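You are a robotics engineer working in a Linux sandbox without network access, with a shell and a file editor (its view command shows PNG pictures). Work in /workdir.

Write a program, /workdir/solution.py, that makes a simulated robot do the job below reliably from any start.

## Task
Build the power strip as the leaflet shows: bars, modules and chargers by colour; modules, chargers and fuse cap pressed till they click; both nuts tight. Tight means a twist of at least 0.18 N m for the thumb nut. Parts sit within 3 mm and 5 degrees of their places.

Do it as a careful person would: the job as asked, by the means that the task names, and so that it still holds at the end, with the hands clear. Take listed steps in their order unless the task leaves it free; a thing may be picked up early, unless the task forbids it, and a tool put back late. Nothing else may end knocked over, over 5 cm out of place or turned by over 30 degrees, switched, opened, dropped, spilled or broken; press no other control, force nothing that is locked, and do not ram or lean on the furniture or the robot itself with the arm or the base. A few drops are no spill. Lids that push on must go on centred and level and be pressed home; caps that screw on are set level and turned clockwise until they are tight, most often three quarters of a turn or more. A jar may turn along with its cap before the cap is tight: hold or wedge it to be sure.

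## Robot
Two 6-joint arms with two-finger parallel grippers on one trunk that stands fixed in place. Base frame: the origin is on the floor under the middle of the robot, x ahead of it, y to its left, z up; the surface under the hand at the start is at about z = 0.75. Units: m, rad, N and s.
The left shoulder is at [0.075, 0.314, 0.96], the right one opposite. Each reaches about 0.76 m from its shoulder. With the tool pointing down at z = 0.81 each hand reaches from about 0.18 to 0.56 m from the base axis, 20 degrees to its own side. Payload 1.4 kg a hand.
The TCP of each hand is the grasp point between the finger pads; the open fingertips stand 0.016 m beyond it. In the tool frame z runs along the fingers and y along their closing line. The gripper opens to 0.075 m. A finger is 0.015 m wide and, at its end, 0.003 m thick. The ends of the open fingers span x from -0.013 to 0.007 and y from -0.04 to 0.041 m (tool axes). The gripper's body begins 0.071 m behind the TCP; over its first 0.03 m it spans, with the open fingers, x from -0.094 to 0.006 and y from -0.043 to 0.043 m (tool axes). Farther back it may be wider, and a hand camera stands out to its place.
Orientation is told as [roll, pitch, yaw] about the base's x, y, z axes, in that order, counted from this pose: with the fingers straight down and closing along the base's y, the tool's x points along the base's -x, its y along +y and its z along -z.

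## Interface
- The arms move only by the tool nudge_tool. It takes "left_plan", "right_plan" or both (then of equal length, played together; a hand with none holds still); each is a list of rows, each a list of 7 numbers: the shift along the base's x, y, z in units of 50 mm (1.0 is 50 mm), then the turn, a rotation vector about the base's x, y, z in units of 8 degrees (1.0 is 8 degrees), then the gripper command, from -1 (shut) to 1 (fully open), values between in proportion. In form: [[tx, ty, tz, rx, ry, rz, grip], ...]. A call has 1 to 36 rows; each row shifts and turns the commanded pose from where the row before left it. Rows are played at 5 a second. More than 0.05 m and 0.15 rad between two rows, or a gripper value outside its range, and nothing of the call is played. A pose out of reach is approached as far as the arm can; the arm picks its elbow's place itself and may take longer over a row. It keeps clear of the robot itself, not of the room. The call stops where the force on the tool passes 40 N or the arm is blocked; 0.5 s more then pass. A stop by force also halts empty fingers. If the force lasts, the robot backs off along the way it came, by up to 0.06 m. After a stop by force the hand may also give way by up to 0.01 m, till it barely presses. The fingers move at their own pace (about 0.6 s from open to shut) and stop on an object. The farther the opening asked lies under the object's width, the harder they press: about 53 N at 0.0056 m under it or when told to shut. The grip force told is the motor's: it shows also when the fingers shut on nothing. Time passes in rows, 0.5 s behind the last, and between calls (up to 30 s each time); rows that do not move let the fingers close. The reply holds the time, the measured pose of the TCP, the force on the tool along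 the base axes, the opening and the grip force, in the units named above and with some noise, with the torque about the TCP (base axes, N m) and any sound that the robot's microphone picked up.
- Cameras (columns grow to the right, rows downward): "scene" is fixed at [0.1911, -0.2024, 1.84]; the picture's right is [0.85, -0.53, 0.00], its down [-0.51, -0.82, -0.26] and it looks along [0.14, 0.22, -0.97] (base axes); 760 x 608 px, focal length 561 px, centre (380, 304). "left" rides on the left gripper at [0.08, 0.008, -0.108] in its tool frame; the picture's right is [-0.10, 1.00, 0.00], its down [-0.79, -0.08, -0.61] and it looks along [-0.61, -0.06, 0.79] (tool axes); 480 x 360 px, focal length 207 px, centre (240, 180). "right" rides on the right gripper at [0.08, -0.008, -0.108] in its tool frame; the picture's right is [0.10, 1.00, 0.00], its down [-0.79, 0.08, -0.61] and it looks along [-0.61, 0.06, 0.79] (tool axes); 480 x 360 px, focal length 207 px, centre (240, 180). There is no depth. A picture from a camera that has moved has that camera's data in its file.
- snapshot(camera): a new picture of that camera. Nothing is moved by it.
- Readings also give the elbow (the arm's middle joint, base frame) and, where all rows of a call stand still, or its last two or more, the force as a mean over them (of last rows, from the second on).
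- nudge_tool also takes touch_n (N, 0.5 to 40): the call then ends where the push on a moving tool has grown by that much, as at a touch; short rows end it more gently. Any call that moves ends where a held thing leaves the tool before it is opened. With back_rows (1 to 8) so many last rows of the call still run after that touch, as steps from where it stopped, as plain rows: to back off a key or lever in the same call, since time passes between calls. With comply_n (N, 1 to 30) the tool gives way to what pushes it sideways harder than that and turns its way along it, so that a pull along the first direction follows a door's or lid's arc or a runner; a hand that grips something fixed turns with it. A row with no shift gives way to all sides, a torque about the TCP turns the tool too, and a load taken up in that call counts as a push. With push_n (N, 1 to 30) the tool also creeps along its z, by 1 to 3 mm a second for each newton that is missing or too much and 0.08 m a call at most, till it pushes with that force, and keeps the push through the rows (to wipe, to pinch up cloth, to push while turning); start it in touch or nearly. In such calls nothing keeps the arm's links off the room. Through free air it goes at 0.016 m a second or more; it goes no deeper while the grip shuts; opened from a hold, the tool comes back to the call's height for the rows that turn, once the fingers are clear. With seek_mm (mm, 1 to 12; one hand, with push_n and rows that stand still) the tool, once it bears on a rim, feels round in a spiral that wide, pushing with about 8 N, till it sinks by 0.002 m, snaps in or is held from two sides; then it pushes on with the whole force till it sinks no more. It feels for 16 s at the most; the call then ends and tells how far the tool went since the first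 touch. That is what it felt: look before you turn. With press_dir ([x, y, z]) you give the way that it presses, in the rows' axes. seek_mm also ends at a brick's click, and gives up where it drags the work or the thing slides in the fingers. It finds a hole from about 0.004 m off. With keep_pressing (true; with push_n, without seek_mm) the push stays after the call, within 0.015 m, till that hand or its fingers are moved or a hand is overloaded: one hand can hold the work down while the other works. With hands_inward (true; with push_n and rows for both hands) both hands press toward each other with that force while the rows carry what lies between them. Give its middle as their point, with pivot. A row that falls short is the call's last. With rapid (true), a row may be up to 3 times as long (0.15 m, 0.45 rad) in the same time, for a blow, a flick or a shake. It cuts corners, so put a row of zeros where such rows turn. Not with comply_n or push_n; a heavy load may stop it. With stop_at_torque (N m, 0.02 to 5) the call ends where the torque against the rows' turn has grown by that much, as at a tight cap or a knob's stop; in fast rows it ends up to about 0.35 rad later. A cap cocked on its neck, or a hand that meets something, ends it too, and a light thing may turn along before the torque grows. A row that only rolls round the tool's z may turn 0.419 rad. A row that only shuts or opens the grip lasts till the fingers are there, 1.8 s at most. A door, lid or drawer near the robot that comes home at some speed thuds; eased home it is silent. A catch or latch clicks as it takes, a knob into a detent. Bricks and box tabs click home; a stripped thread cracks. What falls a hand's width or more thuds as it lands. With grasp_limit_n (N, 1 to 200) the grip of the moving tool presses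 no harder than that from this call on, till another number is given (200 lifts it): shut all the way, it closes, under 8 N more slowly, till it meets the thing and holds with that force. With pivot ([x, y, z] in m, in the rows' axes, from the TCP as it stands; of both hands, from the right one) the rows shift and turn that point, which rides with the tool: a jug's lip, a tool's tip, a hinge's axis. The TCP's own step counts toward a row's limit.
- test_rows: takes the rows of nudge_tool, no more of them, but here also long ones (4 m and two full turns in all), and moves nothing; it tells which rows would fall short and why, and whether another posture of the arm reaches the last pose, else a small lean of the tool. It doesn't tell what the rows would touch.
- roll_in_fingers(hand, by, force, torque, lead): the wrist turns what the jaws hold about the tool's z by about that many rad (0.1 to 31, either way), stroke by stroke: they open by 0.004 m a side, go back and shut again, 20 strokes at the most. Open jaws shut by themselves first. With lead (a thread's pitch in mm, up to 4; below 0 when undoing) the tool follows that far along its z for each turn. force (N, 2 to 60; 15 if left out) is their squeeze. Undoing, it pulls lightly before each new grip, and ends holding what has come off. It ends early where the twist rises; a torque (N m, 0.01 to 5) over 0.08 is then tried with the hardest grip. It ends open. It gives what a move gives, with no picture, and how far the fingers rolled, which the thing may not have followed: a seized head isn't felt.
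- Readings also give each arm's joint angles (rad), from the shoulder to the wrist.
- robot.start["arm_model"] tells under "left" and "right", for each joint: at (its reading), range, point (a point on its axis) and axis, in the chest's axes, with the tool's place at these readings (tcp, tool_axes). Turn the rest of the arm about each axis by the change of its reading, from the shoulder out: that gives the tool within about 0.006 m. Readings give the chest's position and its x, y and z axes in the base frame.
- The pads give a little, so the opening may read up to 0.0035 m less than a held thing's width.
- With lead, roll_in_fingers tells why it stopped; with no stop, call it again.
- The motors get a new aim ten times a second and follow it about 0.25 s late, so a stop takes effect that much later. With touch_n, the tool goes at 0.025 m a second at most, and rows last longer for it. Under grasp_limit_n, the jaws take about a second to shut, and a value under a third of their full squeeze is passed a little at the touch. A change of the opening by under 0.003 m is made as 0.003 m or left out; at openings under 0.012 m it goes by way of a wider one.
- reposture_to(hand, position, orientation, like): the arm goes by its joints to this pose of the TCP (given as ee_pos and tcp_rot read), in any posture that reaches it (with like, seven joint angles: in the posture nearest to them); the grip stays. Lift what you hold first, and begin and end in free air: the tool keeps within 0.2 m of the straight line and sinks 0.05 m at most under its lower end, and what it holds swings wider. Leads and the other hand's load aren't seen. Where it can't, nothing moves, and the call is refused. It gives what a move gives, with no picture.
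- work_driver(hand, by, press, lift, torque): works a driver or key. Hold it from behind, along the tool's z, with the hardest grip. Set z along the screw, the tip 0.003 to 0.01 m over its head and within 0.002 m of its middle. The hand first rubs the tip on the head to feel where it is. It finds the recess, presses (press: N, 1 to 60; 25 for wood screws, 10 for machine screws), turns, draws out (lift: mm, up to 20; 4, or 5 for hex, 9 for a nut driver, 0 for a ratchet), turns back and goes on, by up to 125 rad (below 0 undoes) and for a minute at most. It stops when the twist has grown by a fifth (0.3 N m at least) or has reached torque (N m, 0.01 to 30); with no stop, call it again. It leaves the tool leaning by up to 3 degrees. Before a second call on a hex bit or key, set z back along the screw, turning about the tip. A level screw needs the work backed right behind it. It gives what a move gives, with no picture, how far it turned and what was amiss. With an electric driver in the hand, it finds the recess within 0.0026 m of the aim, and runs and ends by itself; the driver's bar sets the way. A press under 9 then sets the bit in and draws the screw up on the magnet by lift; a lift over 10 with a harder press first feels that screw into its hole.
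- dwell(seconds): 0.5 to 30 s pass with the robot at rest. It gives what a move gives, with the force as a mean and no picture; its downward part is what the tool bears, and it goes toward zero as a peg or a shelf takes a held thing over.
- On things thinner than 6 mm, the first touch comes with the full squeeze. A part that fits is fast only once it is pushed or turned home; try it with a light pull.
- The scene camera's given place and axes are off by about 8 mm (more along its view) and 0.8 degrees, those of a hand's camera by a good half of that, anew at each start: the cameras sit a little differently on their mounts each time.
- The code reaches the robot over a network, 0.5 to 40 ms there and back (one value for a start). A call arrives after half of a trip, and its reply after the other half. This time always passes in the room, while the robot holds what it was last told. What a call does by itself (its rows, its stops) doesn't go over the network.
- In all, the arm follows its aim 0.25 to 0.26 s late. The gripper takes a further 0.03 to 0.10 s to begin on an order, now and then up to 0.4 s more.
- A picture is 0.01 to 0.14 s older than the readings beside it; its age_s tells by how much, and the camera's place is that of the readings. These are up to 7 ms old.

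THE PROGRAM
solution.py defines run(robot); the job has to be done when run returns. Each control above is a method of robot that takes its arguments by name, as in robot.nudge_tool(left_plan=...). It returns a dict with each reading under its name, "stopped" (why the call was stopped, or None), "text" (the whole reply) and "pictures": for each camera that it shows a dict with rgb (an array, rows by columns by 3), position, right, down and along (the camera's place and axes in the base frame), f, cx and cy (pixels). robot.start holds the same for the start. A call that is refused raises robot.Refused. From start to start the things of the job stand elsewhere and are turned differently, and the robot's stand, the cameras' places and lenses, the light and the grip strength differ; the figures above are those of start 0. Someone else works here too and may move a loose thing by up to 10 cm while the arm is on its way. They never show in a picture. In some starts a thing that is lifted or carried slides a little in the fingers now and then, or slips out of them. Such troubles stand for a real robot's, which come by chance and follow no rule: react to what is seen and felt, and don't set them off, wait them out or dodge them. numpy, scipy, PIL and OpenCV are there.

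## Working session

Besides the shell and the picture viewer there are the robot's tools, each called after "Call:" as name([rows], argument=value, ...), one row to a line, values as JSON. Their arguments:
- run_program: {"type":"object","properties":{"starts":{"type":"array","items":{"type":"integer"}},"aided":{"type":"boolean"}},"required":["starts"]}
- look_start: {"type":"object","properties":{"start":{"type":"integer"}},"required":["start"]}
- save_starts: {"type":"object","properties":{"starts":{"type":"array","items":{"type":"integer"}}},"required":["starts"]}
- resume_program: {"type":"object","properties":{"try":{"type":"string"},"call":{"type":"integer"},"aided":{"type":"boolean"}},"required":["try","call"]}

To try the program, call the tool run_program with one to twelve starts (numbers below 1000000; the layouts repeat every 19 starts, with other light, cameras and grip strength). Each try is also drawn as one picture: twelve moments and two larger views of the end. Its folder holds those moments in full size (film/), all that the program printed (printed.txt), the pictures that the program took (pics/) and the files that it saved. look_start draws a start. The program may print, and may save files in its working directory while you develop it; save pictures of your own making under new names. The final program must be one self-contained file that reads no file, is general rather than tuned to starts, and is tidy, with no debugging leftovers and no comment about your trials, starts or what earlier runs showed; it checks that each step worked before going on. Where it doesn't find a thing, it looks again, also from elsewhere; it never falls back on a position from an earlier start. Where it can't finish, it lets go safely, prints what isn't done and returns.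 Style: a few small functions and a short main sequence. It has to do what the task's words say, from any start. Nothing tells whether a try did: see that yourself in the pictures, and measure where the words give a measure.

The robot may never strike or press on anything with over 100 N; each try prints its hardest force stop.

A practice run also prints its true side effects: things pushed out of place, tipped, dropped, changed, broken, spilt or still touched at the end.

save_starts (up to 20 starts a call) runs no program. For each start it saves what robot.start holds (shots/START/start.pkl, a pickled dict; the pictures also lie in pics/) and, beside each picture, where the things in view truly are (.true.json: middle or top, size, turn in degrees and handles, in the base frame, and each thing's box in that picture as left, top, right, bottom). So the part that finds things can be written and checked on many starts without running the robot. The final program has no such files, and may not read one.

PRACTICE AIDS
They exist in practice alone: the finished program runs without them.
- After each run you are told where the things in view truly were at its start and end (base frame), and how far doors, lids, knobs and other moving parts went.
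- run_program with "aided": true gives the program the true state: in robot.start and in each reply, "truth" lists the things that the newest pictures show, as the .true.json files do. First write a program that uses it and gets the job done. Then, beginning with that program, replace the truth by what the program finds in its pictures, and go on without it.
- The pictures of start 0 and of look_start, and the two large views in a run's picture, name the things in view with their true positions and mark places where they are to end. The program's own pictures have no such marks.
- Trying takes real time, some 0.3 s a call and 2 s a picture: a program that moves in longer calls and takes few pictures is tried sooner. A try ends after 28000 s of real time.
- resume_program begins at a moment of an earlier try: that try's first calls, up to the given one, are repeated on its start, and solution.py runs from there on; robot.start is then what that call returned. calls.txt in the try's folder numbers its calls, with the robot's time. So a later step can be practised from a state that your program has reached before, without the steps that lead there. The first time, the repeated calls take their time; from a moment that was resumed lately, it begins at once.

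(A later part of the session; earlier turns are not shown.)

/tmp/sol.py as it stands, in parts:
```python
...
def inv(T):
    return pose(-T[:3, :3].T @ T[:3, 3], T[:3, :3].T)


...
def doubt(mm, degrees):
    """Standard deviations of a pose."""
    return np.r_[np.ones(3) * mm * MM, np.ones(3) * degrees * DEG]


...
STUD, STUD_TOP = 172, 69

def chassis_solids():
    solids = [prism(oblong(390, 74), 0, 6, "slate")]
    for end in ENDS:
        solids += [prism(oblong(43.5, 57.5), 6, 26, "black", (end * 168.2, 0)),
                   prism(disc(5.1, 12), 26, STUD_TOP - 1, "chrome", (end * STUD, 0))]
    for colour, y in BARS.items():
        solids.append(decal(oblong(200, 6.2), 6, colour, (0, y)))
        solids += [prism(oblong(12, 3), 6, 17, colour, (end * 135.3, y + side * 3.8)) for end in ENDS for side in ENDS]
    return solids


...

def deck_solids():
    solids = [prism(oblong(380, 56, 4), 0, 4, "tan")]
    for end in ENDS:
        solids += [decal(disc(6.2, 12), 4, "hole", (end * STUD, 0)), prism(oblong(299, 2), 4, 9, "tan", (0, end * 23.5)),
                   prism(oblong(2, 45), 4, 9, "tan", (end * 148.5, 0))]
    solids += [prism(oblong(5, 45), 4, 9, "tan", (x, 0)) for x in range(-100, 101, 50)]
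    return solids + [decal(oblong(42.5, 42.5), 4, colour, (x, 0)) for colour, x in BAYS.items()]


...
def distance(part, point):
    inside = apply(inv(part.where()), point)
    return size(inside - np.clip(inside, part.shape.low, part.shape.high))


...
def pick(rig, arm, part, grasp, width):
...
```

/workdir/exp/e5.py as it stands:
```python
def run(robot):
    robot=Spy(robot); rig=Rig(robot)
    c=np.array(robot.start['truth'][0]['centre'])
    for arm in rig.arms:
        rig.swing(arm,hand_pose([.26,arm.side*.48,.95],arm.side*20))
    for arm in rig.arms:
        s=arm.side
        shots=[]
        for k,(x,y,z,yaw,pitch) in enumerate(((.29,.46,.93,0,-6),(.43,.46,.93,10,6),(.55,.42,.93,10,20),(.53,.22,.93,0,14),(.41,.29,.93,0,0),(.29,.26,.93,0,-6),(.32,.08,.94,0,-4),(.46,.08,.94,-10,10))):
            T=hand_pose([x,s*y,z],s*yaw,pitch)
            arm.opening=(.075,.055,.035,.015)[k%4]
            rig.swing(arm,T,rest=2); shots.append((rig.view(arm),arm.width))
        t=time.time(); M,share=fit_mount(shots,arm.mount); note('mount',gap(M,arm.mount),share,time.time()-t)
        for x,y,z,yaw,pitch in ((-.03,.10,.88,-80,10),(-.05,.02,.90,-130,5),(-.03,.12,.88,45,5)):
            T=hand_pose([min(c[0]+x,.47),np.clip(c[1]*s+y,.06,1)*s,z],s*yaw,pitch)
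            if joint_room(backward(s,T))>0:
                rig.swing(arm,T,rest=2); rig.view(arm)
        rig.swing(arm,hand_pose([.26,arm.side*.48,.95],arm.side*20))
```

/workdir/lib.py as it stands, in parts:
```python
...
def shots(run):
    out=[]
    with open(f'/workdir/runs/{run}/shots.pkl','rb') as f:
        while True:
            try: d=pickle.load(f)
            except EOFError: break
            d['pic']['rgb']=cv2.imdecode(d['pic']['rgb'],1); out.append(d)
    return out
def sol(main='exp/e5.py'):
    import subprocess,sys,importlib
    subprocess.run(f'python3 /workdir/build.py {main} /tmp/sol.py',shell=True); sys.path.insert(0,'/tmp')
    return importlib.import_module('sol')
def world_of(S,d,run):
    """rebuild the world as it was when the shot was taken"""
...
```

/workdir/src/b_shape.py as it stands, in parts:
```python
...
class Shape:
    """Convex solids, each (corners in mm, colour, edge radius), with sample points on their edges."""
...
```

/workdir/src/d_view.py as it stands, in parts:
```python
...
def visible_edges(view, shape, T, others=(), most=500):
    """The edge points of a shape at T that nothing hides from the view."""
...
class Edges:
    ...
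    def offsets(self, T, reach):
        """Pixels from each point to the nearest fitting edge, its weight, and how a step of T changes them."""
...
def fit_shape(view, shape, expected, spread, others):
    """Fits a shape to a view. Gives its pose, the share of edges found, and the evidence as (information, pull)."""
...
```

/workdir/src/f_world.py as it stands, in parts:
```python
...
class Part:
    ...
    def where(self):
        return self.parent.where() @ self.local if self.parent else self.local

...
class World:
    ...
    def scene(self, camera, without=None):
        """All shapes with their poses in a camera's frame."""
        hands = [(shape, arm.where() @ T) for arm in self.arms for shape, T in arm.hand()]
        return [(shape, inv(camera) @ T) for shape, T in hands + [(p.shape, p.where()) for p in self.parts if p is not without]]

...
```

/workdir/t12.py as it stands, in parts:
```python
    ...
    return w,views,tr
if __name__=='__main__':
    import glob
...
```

```bash
cd /workdir && cat src/j_survey.py src/k_skills.py src/z_main.py src/dbg.py build.py lg sh.py lib.py lay.py
```

```text
# ---------------------------------------------------------------- looking around

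# Where the left hand looks from (x, y, z, yaw, pitch); the right hand mirrors it.
LOOKOUTS = [(0.29, 0.46, 0.93, 0, -6), (0.43, 0.46, 0.93, 10, 6), (0.55, 0.42, 0.93, 10, 20), (0.53, 0.22, 0.93, 0, 14),
            (0.41, 0.29, 0.93, 0, 0), (0.29, 0.26, 0.93, 0, -6), (0.32, 0.08, 0.94, 0, -4), (0.46, 0.08, 0.94, -10, 10)]
PARKED = (0.26, 0.48, 0.95, 20, 0)
KIT = ["deck", "face plate", "red module", "blue module", "green module", "black module", "grey module",
       "end block", "end block", "brown bar", "green bar", "blue bar", "fuse cap", "leaflet", "thumb nut", "thumb nut",
       "white module", "red charger", "blue charger", "charger holder", "fuse holder", "white charger"]


def lookout(arm, x, y, z, yaw, pitch):
    return hand_pose([x, arm.side * y, z], arm.side * yaw, pitch)


def find_chassis(rig, arm, views):
    """Finds the chassis in one arm's views, which also measures that arm's errors."""
    world, chassis = rig.world, rig.chassis
    for view in views[::-1]:
        before = world.saved()
        for _, T in likely_poses(world, [view], chassis.shape, lying(chassis.shape))[:1]:
            if chassis not in world.parts:
                world.put(chassis, None, T, doubt((50, 50, 0.1), (0.02, 0.02, 20)))
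            world.hint(arm, chassis, T, doubt(7, 4))
            if (world.see(arm, view, chassis) or 0) > 0.55 and agreement(world, [v for v in views if v is not view], chassis, 9) > 0.6:
                return True
        world.restore(before)
    return False


def survey(rig, arm):
    """Looks over one half of the table, and measures the hand camera's place and the arm's errors on the way."""
    views = []
    for place, opening in zip(LOOKOUTS, [OPEN, 0.055, 0.035, 0.015] * 2):
        arm.opening = opening
        rig.swing(arm, lookout(arm, *place), rest=2)
        views.append((rig.view(arm), arm.width))
    arm.mount, views = fit_mount(views, arm.mount)[0], [view for view, _ in views]
    with rig.world.looking_back():
        if not find_chassis(rig, arm, views):
            raise Trouble("the chassis was not found")
    x, y = rig.chassis.where()[:2, 3]
    for ahead, aside, *rest in ((-0.03, 0.10, 0.88, -80, 10), (-0.05, 0.02, 0.90, -130, 5), (-0.03, 0.12, 0.88, 45, 5)):
        T = lookout(arm, min(x + ahead, 0.47), max(y * arm.side + aside, 0.06), *rest)
        if joint_room(arm.joints_for(T)) > 0:
            rig.swing(arm, T, rest=2)
            views.append(rig.view(arm))
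            rig.world.see(arm, views[-1], rig.chassis)
    rig.swing(arm, lookout(arm, *PARKED))
    return views


def holder_guesses(world):
    """Where the chargers' holder may be, to judge by those that stand in it."""
    standing = [part.where() for part in world.parts if part.kind == "charger" and part.where()[2, 2] > 0.9]
    return [pose([*T[:2, 3], TABLE]) @ turned(Z, heading(T[:3, 0])) @ shifted(x) for T in standing for x in (-58, 0, 58)]


def identify(rig, views, part, region=True):
    """Finds a part of the kit, resting in one of its usual ways, in the views."""
    world = rig.world
    with world.looking_back():
        if part.name == "leaflet":
            return find_leaflet(world, views, part)
        if part.name == "charger holder" and settle_on(world, views, part, holder_guesses(world), lying_doubt(part, 4, 15)):
            return True
        return discover(world, views, part, usual_rests(part), beside(rig.chassis) & region)


def take_stock(rig):
    for arm in rig.arms:
        rig.swing(arm, lookout(arm, *PARKED))
    views = [view for arm in rig.arms for view in survey(rig, arm)]
    kit = [rig.world.add(name) for name in KIT]
    for part in kit * 2:
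        if part not in rig.world.parts:
            identify(rig, views, part)
    return kit


# ---------------------------------------------------------------- picking up

def backed(hand, height):
    """A tool pose drawn up along the fingers' faces."""
    return moved(hand, unit(Z - hand[2, 1] * hand[:3, 1]) * height)


def travel(rig, arm, T):
    for other in rig.arms:
        if other is not arm and not other.held and size(gap(other.where(), lookout(other, *PARKED))[:3]) > 0.04:
            rig.follow(other, route(rig.world, other, lookout(other, *PARKED)))
    rig.follow(arm, route(rig.world, arm, T), rest=2)


def distance(part, point):
    inside = apply(inv(part.where()), point)
    return size(inside - np.clip(inside, part.shape.low, part.shape.high))


def slips(part):
    """How far a part may have got since it was last seen."""
    if isinstance(part.parent, Arm):
        return [doubt((3, 0.3, 3), (0.5, 6, 0.5))]
    return [] if part.parent else [doubt((4, 4, 0), (0, 0, 1.5 if part.long else 6))]


def look(rig, arm, *wanted):
    """Measures the things near a hand in a new picture. Tells whether the wanted ones are where they should be."""
    view, world = rig.view(arm), rig.world
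    near = [p for p in world.parts if p.kind != "leaflet" and (p in wanted or distance(p, arm.where()[:3, 3]) < 0.08)]
    shares = {part: world.see(arm, view, part, slips(part)) for part in sorted(near, key=lambda part: part is not arm.held)}
    return all((shares[part] or 0) >= SEEN for part in wanted)


def pick(rig, arm, part, grasp, width):
    world = rig.world
    tips = apply(part.where() @ grasp, fingers_at(width))[:, 2].min()
    clear = apply(part.where(), part.shape.corners)[:, 2].max() - tips + 6 * MM
    arm.opening = min(width + 0.025, OPEN)
    travel(rig, arm, backed(part.where() @ grasp, clear + 0.02))
    for _ in range(2):
        if not look(rig, arm, part):
            raise Trouble("it is not where it was")
        rig.reach(arm, backed(part.where() @ grasp, clear))
    hand, relief = part.where() @ grasp, Relief(world, [part])
    gapes = [gape for gape, margin in GAPES if relief.room(hand[None], fingers_at(width + gape), margin)[0] > 0]
    rig.grip(arm, min(width + max(gapes, default=GAPES[-1][0]), OPEN))
    rig.reach(arm, hand, MM)
    look(rig, arm); told(part)  #D
    rig.grip(arm, 0)
    if not -4.5 * MM < arm.width - width < 3 * MM:
        note("WIDTH", arm.width, width)
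    world.attach(part, arm, doubt((0.5, 4, 0.5), (3, 1, 5)))
    world.expect(part, inv(grasp), doubt((50, 0.5, 50), (1, 50, 1)))
    arm.held = part
    rig.line(arm, raised(arm.where(), 0.03), 0.006)
    look(rig, arm, part); told(part)
    note("in hand", gap(part.local, inv(grasp)))


# ---------------------------------------------------------------- putting in place

# For each kind: its height in place, how far above that it meets the rim that it must pass (mm), and the pushes that seat it (N).
CLICK = [12, 20, 27, 33]
FITS = {"bar": (17, 18, 4, [5]), "deck": (26, 43, 32, [4]), "module": (30, 5, 2.5, CLICK), "block": (30, 39, 31, [4]),
        "plate": (50, 19, 3, [6]), "nut": (54, 15, 11, [2]), "fuse": (42, 20, 14, [4]), "cap": (58, 16, 3, CLICK),
        "charger": (58, 16, 12, CLICK)}


def seats(part, end=0):
    """The poses on the chassis at which a part is in its place."""
    colour = "black" if part.kind in ("fuse", "cap") else part.name.split()[0]
    x, y = (0, BARS[colour]) if part.kind == "bar" else (BAYS.get(colour, end * STUD), 0)
    yaws = range(0, 360, {"deck": 360, "nut": 15, "fuse": 15, "cap": 15}.get(part.kind, 180))
    rolls = (0, 180) if part.kind == "bar" else (0,)
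    return [shifted(x, y, FITS[part.kind][0]) @ turned(Z, yaw) @ turned(X, roll) for yaw in yaws for roll in rolls]


def offset(rig, part, seat):
    return gap(inv(rig.chassis.where()) @ part.where(), seat)


def holding_at(rig, part, seat, step):
    """The tool pose that holds a part this step away from its seat."""
    return rig.chassis.where() @ moved(seat, np.array(step)) @ inv(part.local)


def post_watcher(rig, arm):
    """Brings a free hand's camera over the end of the chassis that is on its side."""
    end = max(apply(rig.chassis.where(), np.outer(ENDS, X) * 0.22), key=lambda point: point[1] * arm.side)
    posts = np.array([hand_pose([end[0] + 0.02 - pitch * 2 * MM, end[1], 0.89], -10 * arm.side, pitch) for pitch in (5, 15, 25, 35)])
    travel(rig, arm, posts[reach_costs(arm, posts).argmin()])
    return arm


def work_in(rig, arm, eyes, seat, rim, depth):
    """Lowers the held part to this depth over its seat; where it lands on a rim, it hops to a new spot, ever farther out."""
    part, misses, blocked = arm.held, 0, False
    while misses < 25:
        for eye in eyes:
            look(rig, eye, part, rig.chassis)
        height = offset(rig, part, seat)[2]
        if height < depth:
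            return True
        aside = 0.3 * MM * np.sqrt(max(misses - 2, 0)) * np.array([np.cos(2.4 * misses), np.sin(2.4 * misses)])
        drop = max(4 * MM, 0.6 * (height - rim))
        levels = height + np.r_[np.array([6, 6, 3, 0] * blocked) * MM, -drop / 2, -drop]
        rig.follow(arm, arm.joints_for([holding_at(rig, part, seat, [*aside, level]) for level in levels]),
                   learn=0.6 if height - drop > rim + 2 * MM else np.array([0.7, 0.7, 0, 0, 0, 0.7]))
        blocked = bool(offset(rig, part, seat)[2] > height - MM)
        misses += blocked
        note("  off", round(height * 1e3, 1), offset(rig, part, seat), aside * 1e3, blocked, arm.force)  #D
    return False


def press_home(rig, arm, pushes):
    here, rig.heard = arm.q, ""
    for push in pushes:
        rig.follow(arm, [here], rest=2, press=push, learn=0)
        if "click" in rig.heard:
            break
    rig.follow(arm, [arm.q], press=1, learn=0)
    return "click" in rig.heard


def let_go(rig, arm, parent):
    part, world = arm.held, rig.world
    relief = Relief(world, [part])
    gapes = [gape for gape, margin in GAPES if relief.room(arm.where()[None], fingers_at(arm.width + gape), margin)[0] > 0]
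    world.attach(part, parent, doubt(0.7, 0.5))
    arm.held = None
    rig.grip(arm, min(arm.width + max(gapes, default=GAPES[-1][0]) + MM, OPEN))
    rig.line(arm, backed(arm.where(), 0.045))


def fit(rig, arm, seat):
    part = arm.held
    _, rim, depth, pushes = FITS[part.kind]
    travel(rig, arm, holding_at(rig, part, seat, Z * (rim + 25) * MM))
    eyes = [arm] + [post_watcher(rig, other) for other in rig.arms if other is not arm and part.long]
    if not work_in(rig, arm, eyes, seat, rim * MM, depth * MM):
        raise Trouble("it does not go in")
    rig.line(arm, holding_at(rig, part, seat, Z * 0), 0.005, press=1, learn=0)
    note("  off", offset(rig, part, seat))  #D
    clicked = press_home(rig, arm, pushes)
    look(rig, arm)
    note("PRESSED", clicked, offset(rig, part, seat))  #D
    let_go(rig, arm, rig.chassis)
    seen = look(rig, arm, part)
    note("PLACED", part.name, seen, offset(rig, part, seat)); told(part); told(rig.chassis)  #D
    rig.world.expect(part, seat, doubt((1, 0.5, 0.2), (0.3, 0.3, 1)))


def install(rig, part, end=0):
    grasps, places = Grasps(part), seats(part, end)
    cost, (arm, grasp, goal) = cheapest_way(rig.world, part, grasps, [rig.chassis.where() @ seat for seat in places], [])
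    pick(rig, arm, part, grasps.poses[grasp], grasps.widths[grasp])
    fit(rig, arm, places[goal])


ORDER = ["brown bar", "green bar", "blue bar", "deck", *[c + " module" for c in BAYS], "end block", "end block", "face plate"]


def run(robot):
    robot = Spy(robot)
    if _STATE: rig, kit, *k = revive(robot, _STATE)
    else: rig = Rig(robot); kit = take_stock(rig); k = []; keep('stock', rig, kit, 0)
    for a in rig.arms: a.__dict__.setdefault('trim', np.zeros(6))
    for i, name in enumerate(ORDER):
        if k and i < k[0]: continue
        part = [p for p in kit if p.name == name and p.parent is None][0]
        note('=====', name)
        install(rig, part, (1 if ORDER[i - 1] != name else -1) if name == "end block" else 0)
        keep(name, rig, kit, i + 1)
import pickle, copy
_LOG = []
_SHOTS = []
np.set_printoptions(precision=1, suppress=True, linewidth=200)
def note(*a):
    if not _LOG: _LOG.append(open('log.txt', 'w'))
    a = [(x / doubt(1, 1)) if isinstance(x, np.ndarray) and x.shape == (6,) else round(float(x), 4) if isinstance(x, (float, np.floating)) else x for x in a]
    print(*a, file=_LOG[0], flush=True)
_CALLS = [0]
_TRUTH = {}
class Spy:
    def __init__(s, r): s.r = r; s.start = r.start; s.Refused = r.Refused
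    def __getattr__(s, n):
        def f(**k):
            _CALLS[0] += 1
            r = getattr(s.r, n)(**k)
            if 'truth' in r: _TRUTH['t'] = r['truth']
            return r
        return f
def played(arm, rows, options, reply):
    extra = [l for l in reply['text'].split('\n') if not l.startswith(('left_', 'right_', 'chest', 'clock', 'left joints', 'right joints'))]
    note('#%d' % _CALLS[0], reply['clock'], arm.name[0], len(rows), options or '', 'at', arm.where()[:3, 3] * 1e3, 'lag', gap(arm.aim, arm.reading)[:3] * 1e3, 'F', arm.force, 'w', arm.width * 1e3, *extra)
def shot(rig, arm, picture):
    w = rig.world
    _SHOTS.append(dict(call=_CALLS[0], arm=arm.name, pic={**picture, 'rgb': cv2.imencode('.png', picture['rgb'])[1]}, truth=_TRUTH.get('t'), cov=w.cov.astype(np.float64),
        arms=[{k: copy.copy(v) if k != 'held' else (w.parts.index(v) if v else None) for k, v in a.__dict__.items()} for a in w.arms],
        parts=[dict(name=p.name, local=p.local.copy(), slot=p.slot, parent=None if p.parent is None else (w.arms + w.parts).index(p.parent)) for p in w.parts]))
    note('#%d' % _CALLS[0], 'shot', len(_SHOTS) - 1, arm.name)
    with open('shots.pkl', 'ab') as f: pickle.dump(_SHOTS[-1], f)
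    _SHOTS[-1] = None


import io, base64
class _P(pickle.Pickler):
    def persistent_id(s, o):
        if isinstance(o, type) and globals().get(o.__name__) is o and o.__module__ == World.__module__: return ('g', o.__name__)
        if isinstance(o, Shape): return ('s', [k for k, v in SHAPES.items() if v is o][0])
        if isinstance(o, Spy): return ('r', 0)
def keep(name, *state):
    with open('state_%d_%s.pkl' % (_CALLS[0], name.replace(' ', '_')), 'wb') as f: _P(f).dump((_CALLS[0], state))
    note('KEEP', _CALLS[0], name)
def revive(robot, data):
    class U(pickle.Unpickler):
        def persistent_load(s, p): return globals()[p[1]] if p[0] == 'g' else SHAPES[p[1]] if p[0] == 's' else robot
    _CALLS[0], state = U(io.BytesIO(data)).load()
    return state
_NM = {'strip chassis': 'chassis', 'module deck': 'deck', 'fuse module': 'black module', 'lamp module': 'grey module', 'usb module': 'green module', 'cartridge fuse': 'fuse'}
def _nm(n): return _NM.get(n, n.replace(' bus', '').replace(' socket', '').replace(' test', ''))
def told(part):
    c = apply(part.where(), (part.shape.low + part.shape.high) / 2)
    m = sorted([t for t in _TRUTH.get('t') or [] if _nm(t['name']) == part.name], key=lambda t: size(c - t['centre']))
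    note('  TRUE', part.name, 'est', c * 1e3, round(heading(part.where()[:3, 0]), 1), 'true', {k: v for k, v in m[0].items() if k not in ('name', 'box')} if m else None)
#!/usr/bin/env python3
# build.py [main-file] [--final] [-o out]
import sys,glob,re
args=[a for a in sys.argv[1:] if not a.startswith('-')]
files=sorted(glob.glob('/workdir/src/[a-y]_*.py'))
body=''.join(open(f).read() for f in files)
main=open(args[0] if args else '/workdir/src/z_main.py').read()
if '--final' in sys.argv:
    out=''.join(l for l in (body+main).splitlines(True) if not l.rstrip().endswith('#D'))
else:
    st=[a[8:] for a in sys.argv if a.startswith('--state=')]
    import base64,zlib
    out=body+open('/workdir/src/dbg.py').read()+'import zlib\n_STATE=%s\n'%('zlib.decompress(base64.b64decode(%r))'%base64.b64encode(zlib.compress(open(glob.glob(st[0])[0],'rb').read())) if st else None)+main
open(args[1] if len(args)>1 else '/workdir/solution.py','w').write(out)
#!/bin/bash
# lg run-prefix [grep -v pattern]
cat /workdir/runs/$1*/log.txt | sed -n '/KEEP.*stock/,$p;' | grep -q . && S="/KEEP.*stock/,\$p" || S="p"
sed -n "$S" /workdir/runs/$1*/log.txt | grep -v -E "${2:-^see|shot}" | sed -E "s/'size': \[[^]]*\], //; s/, 'foot_top_z': \[[^]]*\]//; s/'centre': //; s/ +/ /g; s/, 'press_dir': \[[^]]*\]//" | cut -c1-${3:-330}
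#!/usr/bin/env python3
# sh.py run idx... [-s scale] [-c x0,y0,x1,y1] [-f (fit first)] [-n (no overlay)]
from lib import *
import sys,argparse,glob
ap=argparse.ArgumentParser(); ap.add_argument('run'); ap.add_argument('idx',nargs='+',type=int); ap.add_argument('-s',type=float,default=2); ap.add_argument('-c',default='0,0,480,360'); ap.add_argument('-f',action='store_true'); ap.add_argument('-n',action='store_true'); ap.add_argument('-k',type=int,default=2)
a=ap.parse_args(); S=sol(); S.note=lambda *x:print(*[(y/S.doubt(1,1)) if isinstance(y,np.ndarray) and y.shape==(6,) else y for y in x])
run=glob.glob('runs/'+a.run+'*')[0][5:]
sh=shots(run); x0,y0,x1,y1=map(int,a.c.split(',')); ims=[]
for i in a.idx:
    d=sh[i]; w,arm,v=world_of(S,d,run)
    if a.f:
        class R: world=w; view=staticmethod(lambda arm:v); chassis=w.parts[0]
        S.look(R,arm)
    im=cv2.warpAffine(d['pic']['rgb'],np.float32([[a.s,0,-x0*a.s],[0,a.s,-y0*a.s]]),(int((x1-x0)*a.s),int((y1-y0)*a.s)),flags=cv2.INTER_CUBIC)
    C=arm.where()@arm.mount
    for p in [] if a.n else w.parts:
        L=S.inv(C)@p.where(); e=S.visible_edges(v,p.shape,L,w.scene(C,p))
        if not len(e.points): continue
        o,wt,_=e.offsets(L,1.5)
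        for u,ok in zip((v.pixels(S.apply(L,e.points))-[x0,y0])*a.s,(wt>0)&(abs(o)<.9)): cv2.circle(im,tuple(np.round(u*8).astype(int)),5,(0,255,255) if ok else (255,0,255),-1,cv2.LINE_AA,3)
    cv2.putText(im,'%d #%d'%(i%len(sh),d['call']),(4,14),0,.5,(255,255,0))
    ims.append(im)
save('a.png',montage(ims,min(a.k,len(ims))))
import pickle, json, numpy as np, cv2
def load(s): return pickle.load(open(f'/workdir/shots/{s}/start.pkl','rb'))
def truth(s):
    T={}
    for c in ('scene','left','right'):
        for t in json.load(open(f'/workdir/shots/{s}/pics/000_{c}.true.json'))['things']:
            T[(t['name'],tuple(t['centre']))]=t
    return list(T.values())
def proj(p,P):
    d=np.asarray(P,float)-p['position']
    z=d@p['along']
    return np.stack([p['cx']+p['f']*(d@p['right'])/z,p['cy']+p['f']*(d@p['down'])/z],-1)
def ortho(p,x0,x1,y0,y1,z,res):
    xs=np.arange(x1,x0,-res); ys=np.arange(y1,y0,-res)
    Y,X=np.meshgrid(ys,xs)
    uv=proj(p,np.stack([X,Y,np.full_like(X,z)],-1)).astype(np.float32)
    return cv2.remap(p['rgb'],uv[...,0]-.5,uv[...,1]-.5,cv2.INTER_CUBIC)
def save(n,im): cv2.imwrite('/workdir/v/'+n,np.ascontiguousarray(im[...,::-1]) if im.ndim==3 else im)
def readpic(path):
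    p=json.load(open(path.replace('.png','.json')))
    p={k:(np.array(v) if isinstance(v,list) else v) for k,v in p.items()}
    p['rgb']=cv2.imread(path)[...,::-1].copy()
    return p
def montage(ims,cols):
    h=max(i.shape[0] for i in ims); w=max(i.shape[1] for i in ims)
    rows=(len(ims)+cols-1)//cols
    M=np.zeros((rows*h,cols*w,3),np.uint8)
    for k,i in enumerate(ims):
        M[k//cols*h:k//cols*h+i.shape[0],k%cols*w:k%cols*w+i.shape[1]]=i
    return M
def shots(run):
    out=[]
    with open(f'/workdir/runs/{run}/shots.pkl','rb') as f:
        while True:
            try: d=pickle.load(f)
            except EOFError: break
            d['pic']['rgb']=cv2.imdecode(d['pic']['rgb'],1); out.append(d)
    return out
def sol(main='exp/e5.py'):
    import subprocess,sys,importlib
    subprocess.run(f'python3 /workdir/build.py {main} /tmp/sol.py',shell=True); sys.path.insert(0,'/tmp')
    return importlib.import_module('sol')
def world_of(S,d,run):
    """rebuild the world as it was when the shot was taken"""
    w=S.World(load(int(run.split('start')[1].split('_')[0])%19))
    w.parts=[S.Part(p['name']) for p in d['parts']]
    for a,s in zip(w.arms,d['arms']):
        a.__dict__.update(s); a.held=None if s['held'] is None else w.parts[s['held']]
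    for p,s in zip(w.parts,d['parts']):
        p.local,p.slot,p.parent=s['local'],s['slot'],None if s['parent'] is None else (w.arms+w.parts)[s['parent']]
    w.cov=d['cov']; arm=w.arms[d['arm']=='right']
    return w,arm,S.View(d['pic'],arm,w.postures())
def plot(rows,name='a.png',W=1500,H=150):
    ims=[]
    for label,ys in rows:
        ys=np.atleast_2d(np.array(ys,float)); im=np.full((H,W,3),255,np.uint8); lo,hi=np.nanmin(ys),np.nanmax(ys)
        for y,c in zip(ys,[(255,0,0),(0,150,0),(0,0,255),(0,0,0)]):
            P=np.int32(np.c_[np.linspace(5,W-5,len(y)),H-5-(y-lo)/(hi-lo+1e-12)*(H-10)]); cv2.polylines(im,[P],False,c,1,cv2.LINE_AA)
            for p in P: cv2.circle(im,tuple(p),2,c,-1)
        cv2.putText(im,'%s  %.2f..%.2f'%(label,lo,hi),(5,14),0,.5,(0,0,0)); im[-1]=0; ims.append(im)
    save(name,np.vstack(ims))
from lib import *
ab={'strip chassis':'CH','brown bus bar':'bBr','green bus bar':'bG','blue bus bar':'bBl','module deck':'DK','face plate':'PL','end block':'EB','thumb nut':'N','cartridge fuse':'F','fuse cap':'CAP'}
for s in range(19):
    out=[]
    for t in truth(s):
        n=t['name']; n=ab.get(n, ('m' if 'module' in n else 'c' if 'charger' in n else '?')+n[:2])
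        c=t['centre']; out.append(f"{n}({c[0]*100:.0f},{c[1]*100:.0f}"+(f",{t['yaw']:.0f}" if n[0] in 'bCDP' and n!='CAP' else '')+')')
    print(s,' '.join(out))
```

```bash
cd /workdir && ls runs runs/017_start21 v exp; python3 lay.py; cat runs/017_start21/printed.txt | tail -20
```

```text
exp:
base.py
e1.py
e2.py
e3.py
e4.py
e5.py
e6.py
e7.py
e8.py
e9.py

runs:
002_start1
003_start0
004_start0
004_start12
004_start3
005_start0
006_start3
007_start19
007_start20
007_start22
007_start26
008_start24
008_start25
008_start27
008_start28
008_start29
008_start30
008_start33
008_start36
008_start37
009_start21
010_start21
011_start21
012_start21
013_start21
014_start21
015_start21
016_start21
017_start21

runs/017_start21:
calls.txt
film
film.png
log.txt
pics
printed.txt
shots.pkl
solution.py
state_133_green_bar.pkl
state_187_blue_bar.pkl
state_229_deck.pkl
state_264_black_module.pkl
state_299_grey_module.pkl
state_362_white_module.pkl
state_401_red_module.pkl
state_437_blue_module.pkl

v:
a.png
b.png
det_007_start19.png
det_007_start20.png
det_007_start22.png
det_007_start26.png
det_008_start24.png
det_008_start25.png
det_008_start27.png
det_008_start28.png
det_008_start29.png
det_008_start30.png
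det_008_start33.png
det_008_start36.png
det_008_start37.png
det_009_start21.png
m0.png
m1.png
0 CH(39,12,-87) bBr(58,30,-89) bG(53,31,-87) bBl(46,31,-87) DK(52,-8,-87) PL(28,11,-86) EB(28,-13) EB(31,-35) mfu(31,49) mla(32,39) mwh(22,50) mre(40,38) mbl(25,42) mus(32,57) N(26,-28) N(29,-23)
1 CH(54,-3,-87) bBr(65,16,-87) bG(68,16,-87) bBl(61,16,-87) DK(67,-19,-91) PL(40,-3,-84) EB(42,-28) EB(66,-44) mfu(44,31) mla(48,24) mwh(45,37) mre(55,25) mbl(38,21) mus(53,39) N(57,-32) N(46,-52)
2 CH(39,-3,-87) bBr(50,16,-87) bG(53,16,-87) bBl(46,16,-87) DK(54,-20,-94) PL(25,-8,-82) EB(36,-26) EB(33,-45) F(40,31) mfu(25,27) mla(31,27) mwh(23,37) mre(40,23) mbl(25,18) mus(41,47) N(30,-37)
3 CH(44,2,-87) bBr(55,21,-87) bG(61,21,-87) bBl(51,21,-87) DK(57,-18,-87) PL(30,1,-85) EB(32,-41) EB(48,-29) mfu(37,39) mla(37,27) mwh(28,40) mre(44,29) mbl(30,26) mus(45,50) N(35,-25) N(34,-30)
4 CH(38,12,-88) bBr(50,31,-87) bG(53,31,-87) bBl(46,31,-87) DK(56,-4,-86) PL(28,11,-84) EB(26,-12) EB(32,-20) F(40,46) mfu(32,44) mla(32,37) mwh(22,55) mre(40,37) mbl(25,39) mus(47,63) N(44,-17)
5 CH(54,-8,-87) bBr(65,11,-87) bG(68,11,-87) bBl(61,11,-87) DK(67,-25,-88) PL(42,-8,-87) EB(40,-36) EB(40,-43) F(55,26) mfu(50,29) mla(47,18) mwh(40,28) mre(55,16) mbl(40,19) mus(40,36) N(66,-52)
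6 CH(44,2,-87) bBr(55,21,-87) bG(61,21,-89) bBl(51,21,-87) DK(56,-14,-83) PL(32,2,-87) EB(45,-48) EB(30,-22) F(45,36) mfu(36,34) mla(39,26) mwh(34,43) mre(45,28) mbl(29,27) mus(31,51) N(53,-38)
7 CH(33,6,95) bBr(45,26,-87) bG(51,27,-84) bBl(41,26,-87) DK(47,-13,-90) PL(20,6,-84) EB(41,-40) EB(33,-44) F(35,41) mfu(28,43) mla(29,34) mre(35,30) mus(42,46) N(38,-22) CAP(28,52) cwh(26,-41)
8 CH(43,-9,-88) bBr(55,11,-87) bG(58,11,-87) bBl(51,11,-87) DK(57,-28,-87) PL(33,-12,-87) EB(34,-37) EB(34,-49) mfu(46,34) mla(37,17) mwh(31,25) mre(44,19) mbl(31,12) mus(26,36) N(66,-35) N(50,-55)
9 CH(48,4,-87) bBr(60,21,-87) bG(64,21,-87) bBl(56,21,-87) DK(62,-19,-91) PL(37,2,-87) EB(38,-22) EB(37,-40) F(50,36) mfu(39,36) mla(42,29) mwh(44,43) mre(50,31) mbl(36,27) mus(57,50) N(54,-28)
10 CH(49,12,-87) bBr(60,31,-87) bG(68,27,-99) bBl(56,31,-87) DK(62,-8,-90) PL(37,11,-86) EB(39,-13) EB(39,-35) F(50,46) mfu(44,49) mla(41,40) mwh(34,46) mre(51,40) mbl(34,38) mus(33,59) N(46,-11)
11 CH(49,-3,-87) bBr(68,11,-88) bG(63,16,-80) bBl(56,16,-87) DK(62,-27,-84) PL(35,-3,-84) EB(37,-29) EB(42,-55) F(50,31) mfu(44,33) mla(40,23) mwh(34,32) mre(49,21) mbl(34,21) mus(50,44) N(53,-32)
12 CH(38,-2,-86) bBr(50,16,-87) bG(55,17,-88) bBl(46,16,-87) DK(53,-27,-79) PL(26,-4,-82) EB(30,-27) EB(41,-51) F(40,31) mfu(34,31) mla(32,23) mwh(23,32) mre(40,23) mbl(25,22) mus(28,41) N(30,-34)
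13 CH(39,-3,-87) bBr(50,16,-87) bG(58,12,-95) bBl(46,16,-87) DK(51,-23,-89) PL(28,-3,-88) EB(27,-35) EB(33,-43) F(40,31) mfu(32,34) mla(32,24) mwh(22,30) mre(40,22) mbl(25,22) mus(25,40) N(43,-39)
14 CH(44,-8,-87) bBr(55,11,-87) bG(60,9,-95) bBl(51,11,-87) DK(58,-28,-89) PL(31,-13,-86) EB(33,-42) EB(32,-55) mfu(31,23) mla(38,21) mwh(29,32) mre(45,18) mbl(30,12) mus(42,34) N(52,-56) N(43,-55)
15 CH(38,4,-85) bBr(50,21,-87) bG(54,21,-94) bBl(46,21,-87) DK(52,-15,-93) PL(27,2,-87) EB(29,-28) EB(29,-40) F(40,36) mfu(33,35) mla(34,28) mwh(24,35) mre(41,30) mbl(25,25) mus(42,44) N(41,-45)
16 CH(48,5,-87) bBr(60,26,-87) bG(63,26,-87) bBl(56,26,-87) DK(62,-13,-87) PL(37,6,-87) EB(37,-32) EB(37,-17) F(50,41) mfu(40,39) mla(43,30) mwh(32,41) mre(50,32) mbl(32,34) mus(41,49) N(62,-38)
17 CH(39,-8,-87) bBr(50,11,-87) bG(56,8,-94) bBl(46,11,-87) DK(52,-29,-87) PL(25,-9,-84) EB(28,-41) EB(28,-54) mfu(44,31) mla(33,18) mwh(22,31) mre(40,18) mbl(25,19) mus(25,38) N(72,-22) N(45,-56)
18 CH(54,-3,-87) bBr(65,16,-87) bG(71,19,-82) bBl(61,16,-87) DK(66,-23,-93) PL(41,-7,-86) EB(40,-33) EB(41,-46) F(55,31) mfu(51,36) mla(40,24) mwh(37,32) mre(54,22) mbl(38,17) mus(52,46) N(57,-33)
Traceback (most recent call last):
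  File "solution.py", line 1441, in run
    install(rig, part, (1 if ORDER[i - 1] != name else -1) if name == "end block" else 0)
    ~~~~~~~^^^^^^^^^^^^^^^^^^^^^^^^^^^^^^^^^^^^^^^^^^^^^^^^^^^^^^^^^^^^^^^^^^^^^^^^^^^^^^
  File "solution.py", line 1372, in install
    fit(rig, arm, places[goal])
    ~~~^^^^^^^^^^^^^^^^^^^^^^^^
  File "solution.py", line 1356, in fit
    raise Trouble("it does not go in")
<run_path>.Trouble: it does not go in
```

View /workdir/start0/pics/000_scene.png

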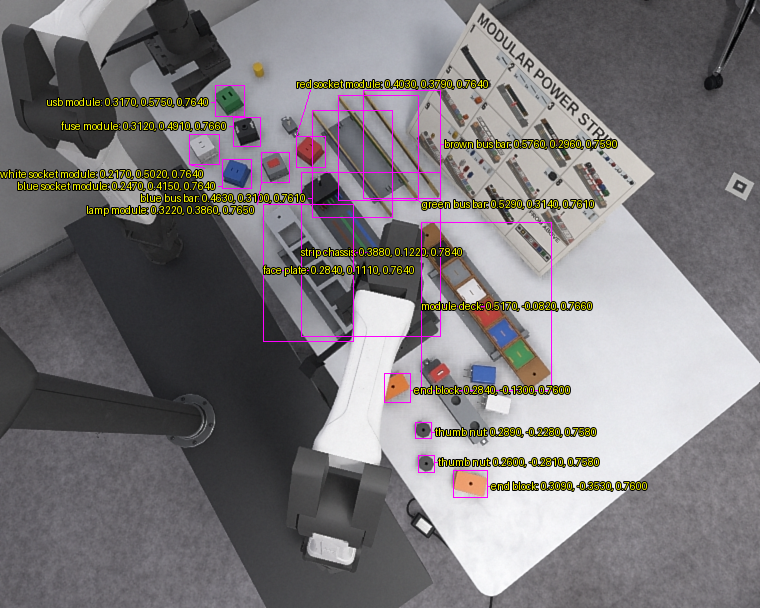

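```bash
cd /workdir && export OMP_NUM_THREADS=1 OPENBLAS_NUM_THREADS=1 && python3 -c "
from lib import *
sh=shots('017_start21')
seen={}
for d in sh:
    for t in d['truth'] or []:
        seen.setdefault(t['name'],[]).append(t)
for n,ts in seen.items():
    print(n,{k:v for k,v in ts[0].items() if k not in ('name','box')}); print('    ->',{k:v for k,v in ts[-1].items() if k not in ('name','box')})
"; ./lg 017 "^see|shot|^#.*w [0-9.]*$|^route|KEEP|miss|TRUE chassis" 150 | sed -n '/===== white/,/===== blue mod/p'
```

```text
strip chassis {'centre': [0.388, -0.029, 0.784], 'size': [0.39, 0.074, 0.069], 'yaw': -87.0, 'tilt': 0, 'foot_top_z': [0.75, 0.819]}
    -> {'centre': [0.388, -0.03, 0.784], 'size': [0.39, 0.074, 0.069], 'yaw': -87.0, 'tilt': 0, 'foot_top_z': [0.75, 0.819]}
brown bus bar {'centre': [0.369, -0.031, 0.767], 'size': [0.289, 0.003, 0.018], 'yaw': -87.0, 'tilt': 0, 'foot_top_z': [0.758, 0.776]}
    -> {'centre': [0.369, -0.031, 0.767], 'size': [0.289, 0.003, 0.018], 'yaw': -87.0, 'tilt': 0, 'foot_top_z': [0.758, 0.776]}
green bus bar {'centre': [0.529, 0.164, 0.761], 'size': [0.289, 0.003, 0.018], 'yaw': -87.0, 'tilt': 0, 'foot_top_z': [0.752, 0.77]}
    -> {'centre': [0.388, -0.028, 0.767], 'size': [0.289, 0.003, 0.018], 'yaw': -87.0, 'tilt': 0, 'foot_top_z': [0.758, 0.776]}
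blue bus bar {'centre': [0.463, 0.16, 0.761], 'size': [0.289, 0.003, 0.018], 'yaw': -87.0, 'tilt': 0, 'foot_top_z': [0.752, 0.77]}
    -> {'centre': [0.407, -0.029, 0.767], 'size': [0.289, 0.003, 0.018], 'yaw': -87.0, 'tilt': 0, 'foot_top_z': [0.758, 0.776]}
module deck {'centre': [0.541, -0.195, 0.766], 'size': [0.38, 0.056, 0.009], 'yaw': -94.0, 'tilt': 0, 'foot_top_z': [0.762, 0.771]}
    -> {'centre': [0.387, -0.03, 0.782], 'size': [0.38, 0.056, 0.009], 'yaw': -87.0, 'tilt': 0, 'foot_top_z': [0.778, 0.787]}
face plate {'centre': [0.253, -0.08, 0.764], 'size': [0.38, 0.058, 0.004], 'yaw': -82.0, 'tilt': 0, 'foot_top_z': [0.762, 0.766]}
    -> {'centre': [0.253, -0.08, 0.764], 'size': [0.38, 0.058, 0.004], 'yaw': -82.0, 'tilt': 0, 'foot_top_z': [0.762, 0.766]}
end block {'centre': [0.358, -0.256, 0.761], 'size': [0.034, 0.056, 0.02], 'yaw': -93.0, 'tilt': 4, 'foot_top_z': [0.75, 0.772]}
    -> {'centre': [0.331, -0.453, 0.76], 'size': [0.034, 0.056, 0.02], 'yaw': 4.0, 'tilt': 0, 'foot_top_z': [0.75, 0.77]}
white socket module {'centre': [0.227, 0.366, 0.764], 'size': [0.044, 0.044, 0.028], 'yaw': 22.0, 'tilt': 0, 'foot_top_z': [0.75, 0.778]}
    -> {'centre': [0.386, -0.006, 0.797], 'size': [0.044, 0.044, 0.028], 'yaw': -87.0, 'tilt': 0, 'foot_top_z': [0.783, 0.811]}
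red socket module {'centre': [0.399, 0.227, 0.764], 'size': [0.044, 0.044, 0.028], 'yaw': -87.0, 'tilt': 0, 'foot_top_z': [0.75, 0.778]}
    -> {'centre': [0.389, -0.055, 0.797], 'size': [0.044, 0.044, 0.028], 'yaw': -87.0, 'tilt': 0, 'foot_top_z': [0.783, 0.811]}
blue socket module {'centre': [0.248, 0.178, 0.764], 'size': [0.044, 0.044, 0.028], 'yaw': 59.0, 'tilt': 0, 'foot_top_z': [0.75, 0.778]}
    -> {'centre': [0.391, -0.105, 0.797], 'size': [0.044, 0.044, 0.028], 'yaw': 94.0, 'tilt': 0, 'foot_top_z': [0.783, 0.811]}
usb module {'centre': [0.414, 0.467, 0.764], 'size': [0.044, 0.044, 0.028], 'yaw': 73.0, 'tilt': 0, 'foot_top_z': [0.75, 0.778]}
    -> {'centre': [0.395, -0.158, 0.801], 'size': [0.044, 0.044, 0.028], 'yaw': -86.0, 'tilt': 2, 'foot_top_z': [0.786, 0.816]}
thumb nut {'centre': [0.296, -0.369, 0.758], 'size': [0.029, 0.029, 0.017], 'yaw': -33.0, 'tilt': 0, 'foot_top_z': [0.75, 0.767]}
    -> {'centre': [0.438, -0.291, 0.758], 'size': [0.029, 0.029, 0.017], 'yaw': -173.0, 'tilt': 0, 'foot_top_z': [0.75, 0.767]}
fuse cap {'centre': [0.571, 0.257, 0.762], 'size': [0.021, 0.021, 0.024], 'yaw': 107.0, 'tilt': 0, 'foot_top_z': [0.75, 0.774]}
    -> {'centre': [0.571, 0.257, 0.762], 'size': [0.021, 0.021, 0.024], 'yaw': 107.0, 'tilt': 0, 'foot_top_z': [0.75, 0.774]}
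white test charger {'centre': [0.492, -0.507, 0.761], 'size': [0.022, 0.033, 0.06], 'yaw': -33.0, 'tilt': 90, 'foot_top_z': [0.75, 0.772]}
    -> {'centre': [0.492, -0.507, 0.761], 'size': [0.022, 0.033, 0.06], 'yaw': -33.0, 'tilt': 90, 'foot_top_z': [0.75, 0.772]}
lamp module {'centre': [0.314, 0.272, 0.765], 'size': [0.044, 0.044, 0.031], 'yaw': -81.0, 'tilt': 0, 'foot_top_z': [0.75, 0.781]}
    -> {'centre': [0.384, 0.044, 0.799], 'size': [0.044, 0.044, 0.031], 'yaw': -87.0, 'tilt': 0, 'foot_top_z': [0.783, 0.814]}
fuse module {'centre': [0.246, 0.267, 0.766], 'size': [0.044, 0.044, 0.032], 'yaw': -74.0, 'tilt': 0, 'foot_top_z': [0.75, 0.782]}
    -> {'centre': [0.381, 0.094, 0.799], 'size': [0.044, 0.044, 0.032], 'yaw': -87.0, 'tilt': 0, 'foot_top_z': [0.783, 0.815]}
cartridge fuse {'centre': [0.398, 0.307, 0.769], 'size': [0.006, 0.006, 0.032], 'yaw': -87.0, 'tilt': 0, 'foot_top_z': [0.753, 0.785]}
    -> {'centre': [0.398, 0.307, 0.769], 'size': [0.006, 0.006, 0.032], 'yaw': -87.0, 'tilt': 0, 'foot_top_z': [0.753, 0.785]}
===== white module
way white module 3.3911 [(0, 8, 1)] 2 2
 TRUE white module est [226.8 370.2 765. ] 22.0 true {[0.227, 0.366, 0.764], 'yaw': 22.0, 'tilt': 0}
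 TRUE white module est [227.3 371.1 795.3] 21.4 true {[0.227, 0.367, 0.794], 'yaw': 22.0, 'tilt': 0}
in hand [ 0.5 -0.1 0.9 0. -0.5 0.3]
 off 31.1 [-1.8 -0.1 15.4 -0.1 0.1 0.1] [0. 0.] False [-0.9 2.6 -0.5]
 off 16.1 [-0. 0.3 9.1 -0.1 -0.2 0. ] [0. 0.] False [ 0.8 -0.8 0.1]
 off 9.2 [-1. -0.9 5.3 -0.2 0.1 -0.1] [0. 0.] False [ 1.9 -1.6 0.5]
 off 5.0 [-0.3 -0. 2.6 -0.1 0.2 0. ] [0. 0.] False [-2.9 3.6 -0.6]
 off 2.8 [ 0.2 1. 2.5 0.1 0.2 -0.2] [0. 0.] True [-0.8 1.5 1.4]
 off 2.8 [-0. 0. 2.7 0.1 0.1 0.3] [-0. 0.] True [ 1.9 -1. 3.3]
 off 2.5 [-0.1 0.1 2.5 -0.2 0.1 -0.3] [ 0. -0.] True [-1. 1.3 1.7]
 off 2.5 [ 0.1 0.2 2.6 -0.1 0.3 0.4] [0.2 0.2] True [-0.1 -0.1 1.3]
 off 2.8 [0.2 0.6 2.7 0.1 0. 0.1] [-0.4 -0.1] True [ 1.2 -0.3 2.9]
 off 2.7 [ 2.7 0.3 5.6 0.3 -0.4 -0.1] [ 0.4 -0.3] True [ 0.6 -0.1 3.4]
 off 5.7 [-1.1 -0. 2.8 -0. -0.2 -0.2] [-0.2 0.6] False [ 0.4 -0.7 1.6]
 off 2.7 [ 0. 0.6 2.7 0.1 -0.1 -0. ] [-0.2 0.6] True [-1.1 0.8 1.2]
 off 2.7 [-0.4 0.4 2.6 0.1 0. 0.1] [-0.3 -0.6] True [ 0.5 -1.8 2.6]
 off 2.7 [ 0.5 0.4 2.9 -0.1 0. -0.3] [0.7 0.3] True [0.1 0.4 2.6]
 off 2.8 [-0.6 0.9 2.6 0.2 0.1 0.2] [-0.7 0.3] True [ 2.3 -2.7 3.7]
 off 2.7 [ 0.1 -0.5 2.8 -0. 0. -0.2] [ 0.4 -0.8] True [0.4 0.4 1.1]
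 off 2.6 [-0.8 0.2 2.6 0.1 0.2 0.2] [0.3 0.9] True [ 0.5 -0.1 3.8]
 off [ 0.2 -0.3 2.6 -0. 0.3 -0.1]
#355 431.6 l 4 at [387.3 -4.4 806.5] lag [-18.3 5. -50. ] F [-2.6 3. 16.6] w 39.5 heard: snap
PRESSED False [-0.6 -0.1 1.2 -0.1 0.7 0.1]
PLACED white module True [-1.3 0.3 2.4 0.1 0.5 0.5]
 TRUE white module est [388.4 -1.7 796.5] -86.4 true {[0.387, -0.004, 0.797], 'yaw': -87.0, 'tilt': 0}
===== red module
way red module 3.4163 [(0, 10, 1)] 2 2
 TRUE red module est [401.1 229.8 762.7] -87.1 true {[0.399, 0.227, 0.764], 'yaw': -87.0, 'tilt': 0}
 TRUE red module est [400.8 229.7 791.9] -87.5 true {[0.4, 0.227, 0.792], 'yaw': -87.0, 'tilt': 0}
in hand [ 0.5 -0.3 0.1 0.3 -0.2 -0.1]
 off 29.5 [-0.2 0.4 14.2 0. 0.1 -0.3] [0. 0.] False [ 0.5 -0.4 0.7]
 off 14.4 [-1.6 -2.2 6.3 -0.4 0.2 0.3] [0. 0.] False [ 0.6 -0.9 -0.4]
 off 6.1 [-0. -0. 1.6 0.1 -0.2 -0.2] [0. 0.] False [-0.5 0.6 0. ]
 off 3.0 [-0.2 0.4 2.8 0.1 -0.1 0.2] [0. 0.] True [-0.8 1.4 1. ]
 off 2.7 [ 0.9 1.2 4.5 0.3 -0.2 -0.2] [-0. 0.] True [0.3 1. 1.3]
 off 4.6 [-0.2 -0.5 2.7 0.1 -0. 0.2] [ 0. -0.] False [ 0.1 -0.8 3.8]
 off 2.5 [-0.2 -0.2 2.3 -0.1 -0.1 -0. ] [ 0. -0.] True [-1.6 1.1 1.7]
 off [-0.1 0.2 2.3 0. 0. 0. ]
#394 480.9 l 5 at [389.4 -53.1 804.5] lag [-26.2 24.3 -57.2] F [ 1.4 0.1 18.1] w 39.5 heard: snap
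PRESSED False [-0.8 -0.1 1.5 -0.4 0. 0.2]
PLACED red module True [-1.7 0. 2.5 -0.1 0.3 -0. ]
 TRUE red module est [391.1 -51.2 796.6] -87.0 true {[0.39, -0.055, 0.797], 'yaw': -87.0, 'tilt': 0}
===== blue module
```

View /workdir/runs/017_start21/film.png

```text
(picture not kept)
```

```bash
cd /workdir && export OMP_NUM_THREADS=1 OPENBLAS_NUM_THREADS=1 && cat > t22.py <<'E'
# scan a dimension: replace text in the solids function, measure mean share + residual on close-up shots
from lib import *
import sys,inspect,re
S=sol(); S.note=lambda *a:None
def scan(run,name,func,old,values,args=(),step=3,maxd=0.12,pick=None):
    sh=shots(run)
    src=inspect.getsource(getattr(S,func)) if func else None
    items=[]
    for i,d in enumerate(sh):
        w,arm,v=world_of(S,d,run)
        for p in w.parts:
            if p.name!=name or S.distance(p,arm.where()[:3,3])>maxd: continue
            if pick and not pick(i,p,arm): continue
            items.append((w,arm,v,p))
    items=items[::max(1,len(items)//24)]
    for val in values:
        ns=dict(vars(S)); s=src
        for o,n in zip(old,val): 
            assert o in s,o
            s=s.replace(o,n)
        exec(s,ns); shape=S.Shape(ns[func](*args)); out=[]
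        for w,arm,v,p in items:
            C=arm.where()@arm.mount; T=S.inv(C)@p.where(); others=w.scene(C,p)
            T2,share,ev=S.fit_shape(v,shape,T,np.diag(S.doubt(1.5,.5)**2),others)
            e=S.visible_edges(v,shape,T2,others)
            if len(e.points)<40: continue
            o,wt,_=e.offsets(T2,1.5); out.append(e.weight@((wt>0)*np.exp(-o**2/(2*.4**2)))/e.weight.sum())
        print(name,val,len(out),np.mean(out).round(4))
if __name__=='__main__':
    R='017_start21'
    scan(R,'chassis','chassis_solids',['6, 26,',', 26, STUD'],[('6, %g,'%z,', %g, STUD'%z) for z in (25,26,27,28,29)],pick=lambda i,p,a:i<60,maxd=.2)
    scan(R,'chassis','chassis_solids',['0, 6,','6, 26',', 6, colour','6, 17'],[('0, %g,'%z,'%g, 28'%z,', %g, colour'%z,'%g, 17'%z) for z in (5,6,7,8,9)],pick=lambda i,p,a:i<60,maxd=.2)
    scan(R,'deck','deck_solids',['0, 4,',', 4, "h',', 4, 9',', 4, col'],[('0, %g,'%z,', %g, "h'%z,', %g, 9'%z,', %g, col'%z) for z in (3,4,5,6)])
E
python3 t22.py
```

```text
chassis ('6, 25,', ', 25, STUD') 27 0.6975
chassis ('6, 26,', ', 26, STUD') 27 0.7061
chassis ('6, 27,', ', 27, STUD') 27 0.6928
chassis ('6, 28,', ', 28, STUD') 27 0.6756
chassis ('6, 29,', ', 29, STUD') 27 0.6617
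chassis ('0, 5,', '5, 28', ', 5, colour', '5, 17') 27 0.6722
chassis ('0, 6,', '6, 28', ', 6, colour', '6, 17') 27 0.6722
chassis ('0, 7,', '7, 28', ', 7, colour', '7, 17') 27 0.6707
chassis ('0, 8,', '8, 28', ', 8, colour', '8, 17') 27 0.6739
chassis ('0, 9,', '9, 28', ', 9, colour', '9, 17') 27 0.6637
deck ('0, 3,', ', 3, "h', ', 3, 9', ', 3, col') 25 0.4628
deck ('0, 4,', ', 4, "h', ', 4, 9', ', 4, col') 25 0.5059
deck ('0, 5,', ', 5, "h', ', 5, 9', ', 5, col') 25 0.5114
deck ('0, 6,', ', 6, "h', ', 6, 9', ', 6, col') 25 0.4674
```

```bash
cd /workdir && export OMP_NUM_THREADS=1 OPENBLAS_NUM_THREADS=1 && cat > t23.py <<'E'
from t22 import *
R='017_start21'
scan(R,'chassis','chassis_solids',['0, 6,','6, 26',', 26, STUD_TOP - 1',', 6, colour','6, 17'],[('%g, %g,'%(f,z),'%g, %g'%(z,p),', %g, %g'%(p,s),', %g, colour'%z,'%g, %g'%(z,c)) for f,z,p,c,s in [(0,6,26,17,68),(0,6,26,18,68),(0,8,28,19,69),(0,8,28,20,69),(2,8,28,19,69),(2,8,28,20,69),(2,8,28,21,69),(1,8,28,20,69),(0,7,27,19,69)]],pick=lambda i,p,a:i<60,maxd=.2)
E
python3 t23.py; python3 sh.py 017 20 21 -n -s 2
```

```text
chassis ('0, 6,', '6, 26', ', 26, 68', ', 6, colour', '6, 17') 27 0.7061
chassis ('0, 6,', '6, 26', ', 26, 68', ', 6, colour', '6, 18') 27 0.704
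chassis ('0, 8,', '8, 28', ', 28, 69', ', 8, colour', '8, 19') 27 0.6707
chassis ('0, 8,', '8, 28', ', 28, 69', ', 8, colour', '8, 20') 27 0.6677
chassis ('2, 8,', '8, 28', ', 28, 69', ', 8, colour', '8, 19') 27 0.6966
chassis ('2, 8,', '8, 28', ', 28, 69', ', 8, colour', '8, 20') 27 0.6947
chassis ('2, 8,', '8, 28', ', 28, 69', ', 8, colour', '8, 21') 27 0.6932
chassis ('1, 8,', '8, 28', ', 28, 69', ', 8, colour', '8, 20') 27 0.6713
chassis ('0, 7,', '7, 27', ', 27, 69', ', 7, colour', '7, 19') 27 0.677
```

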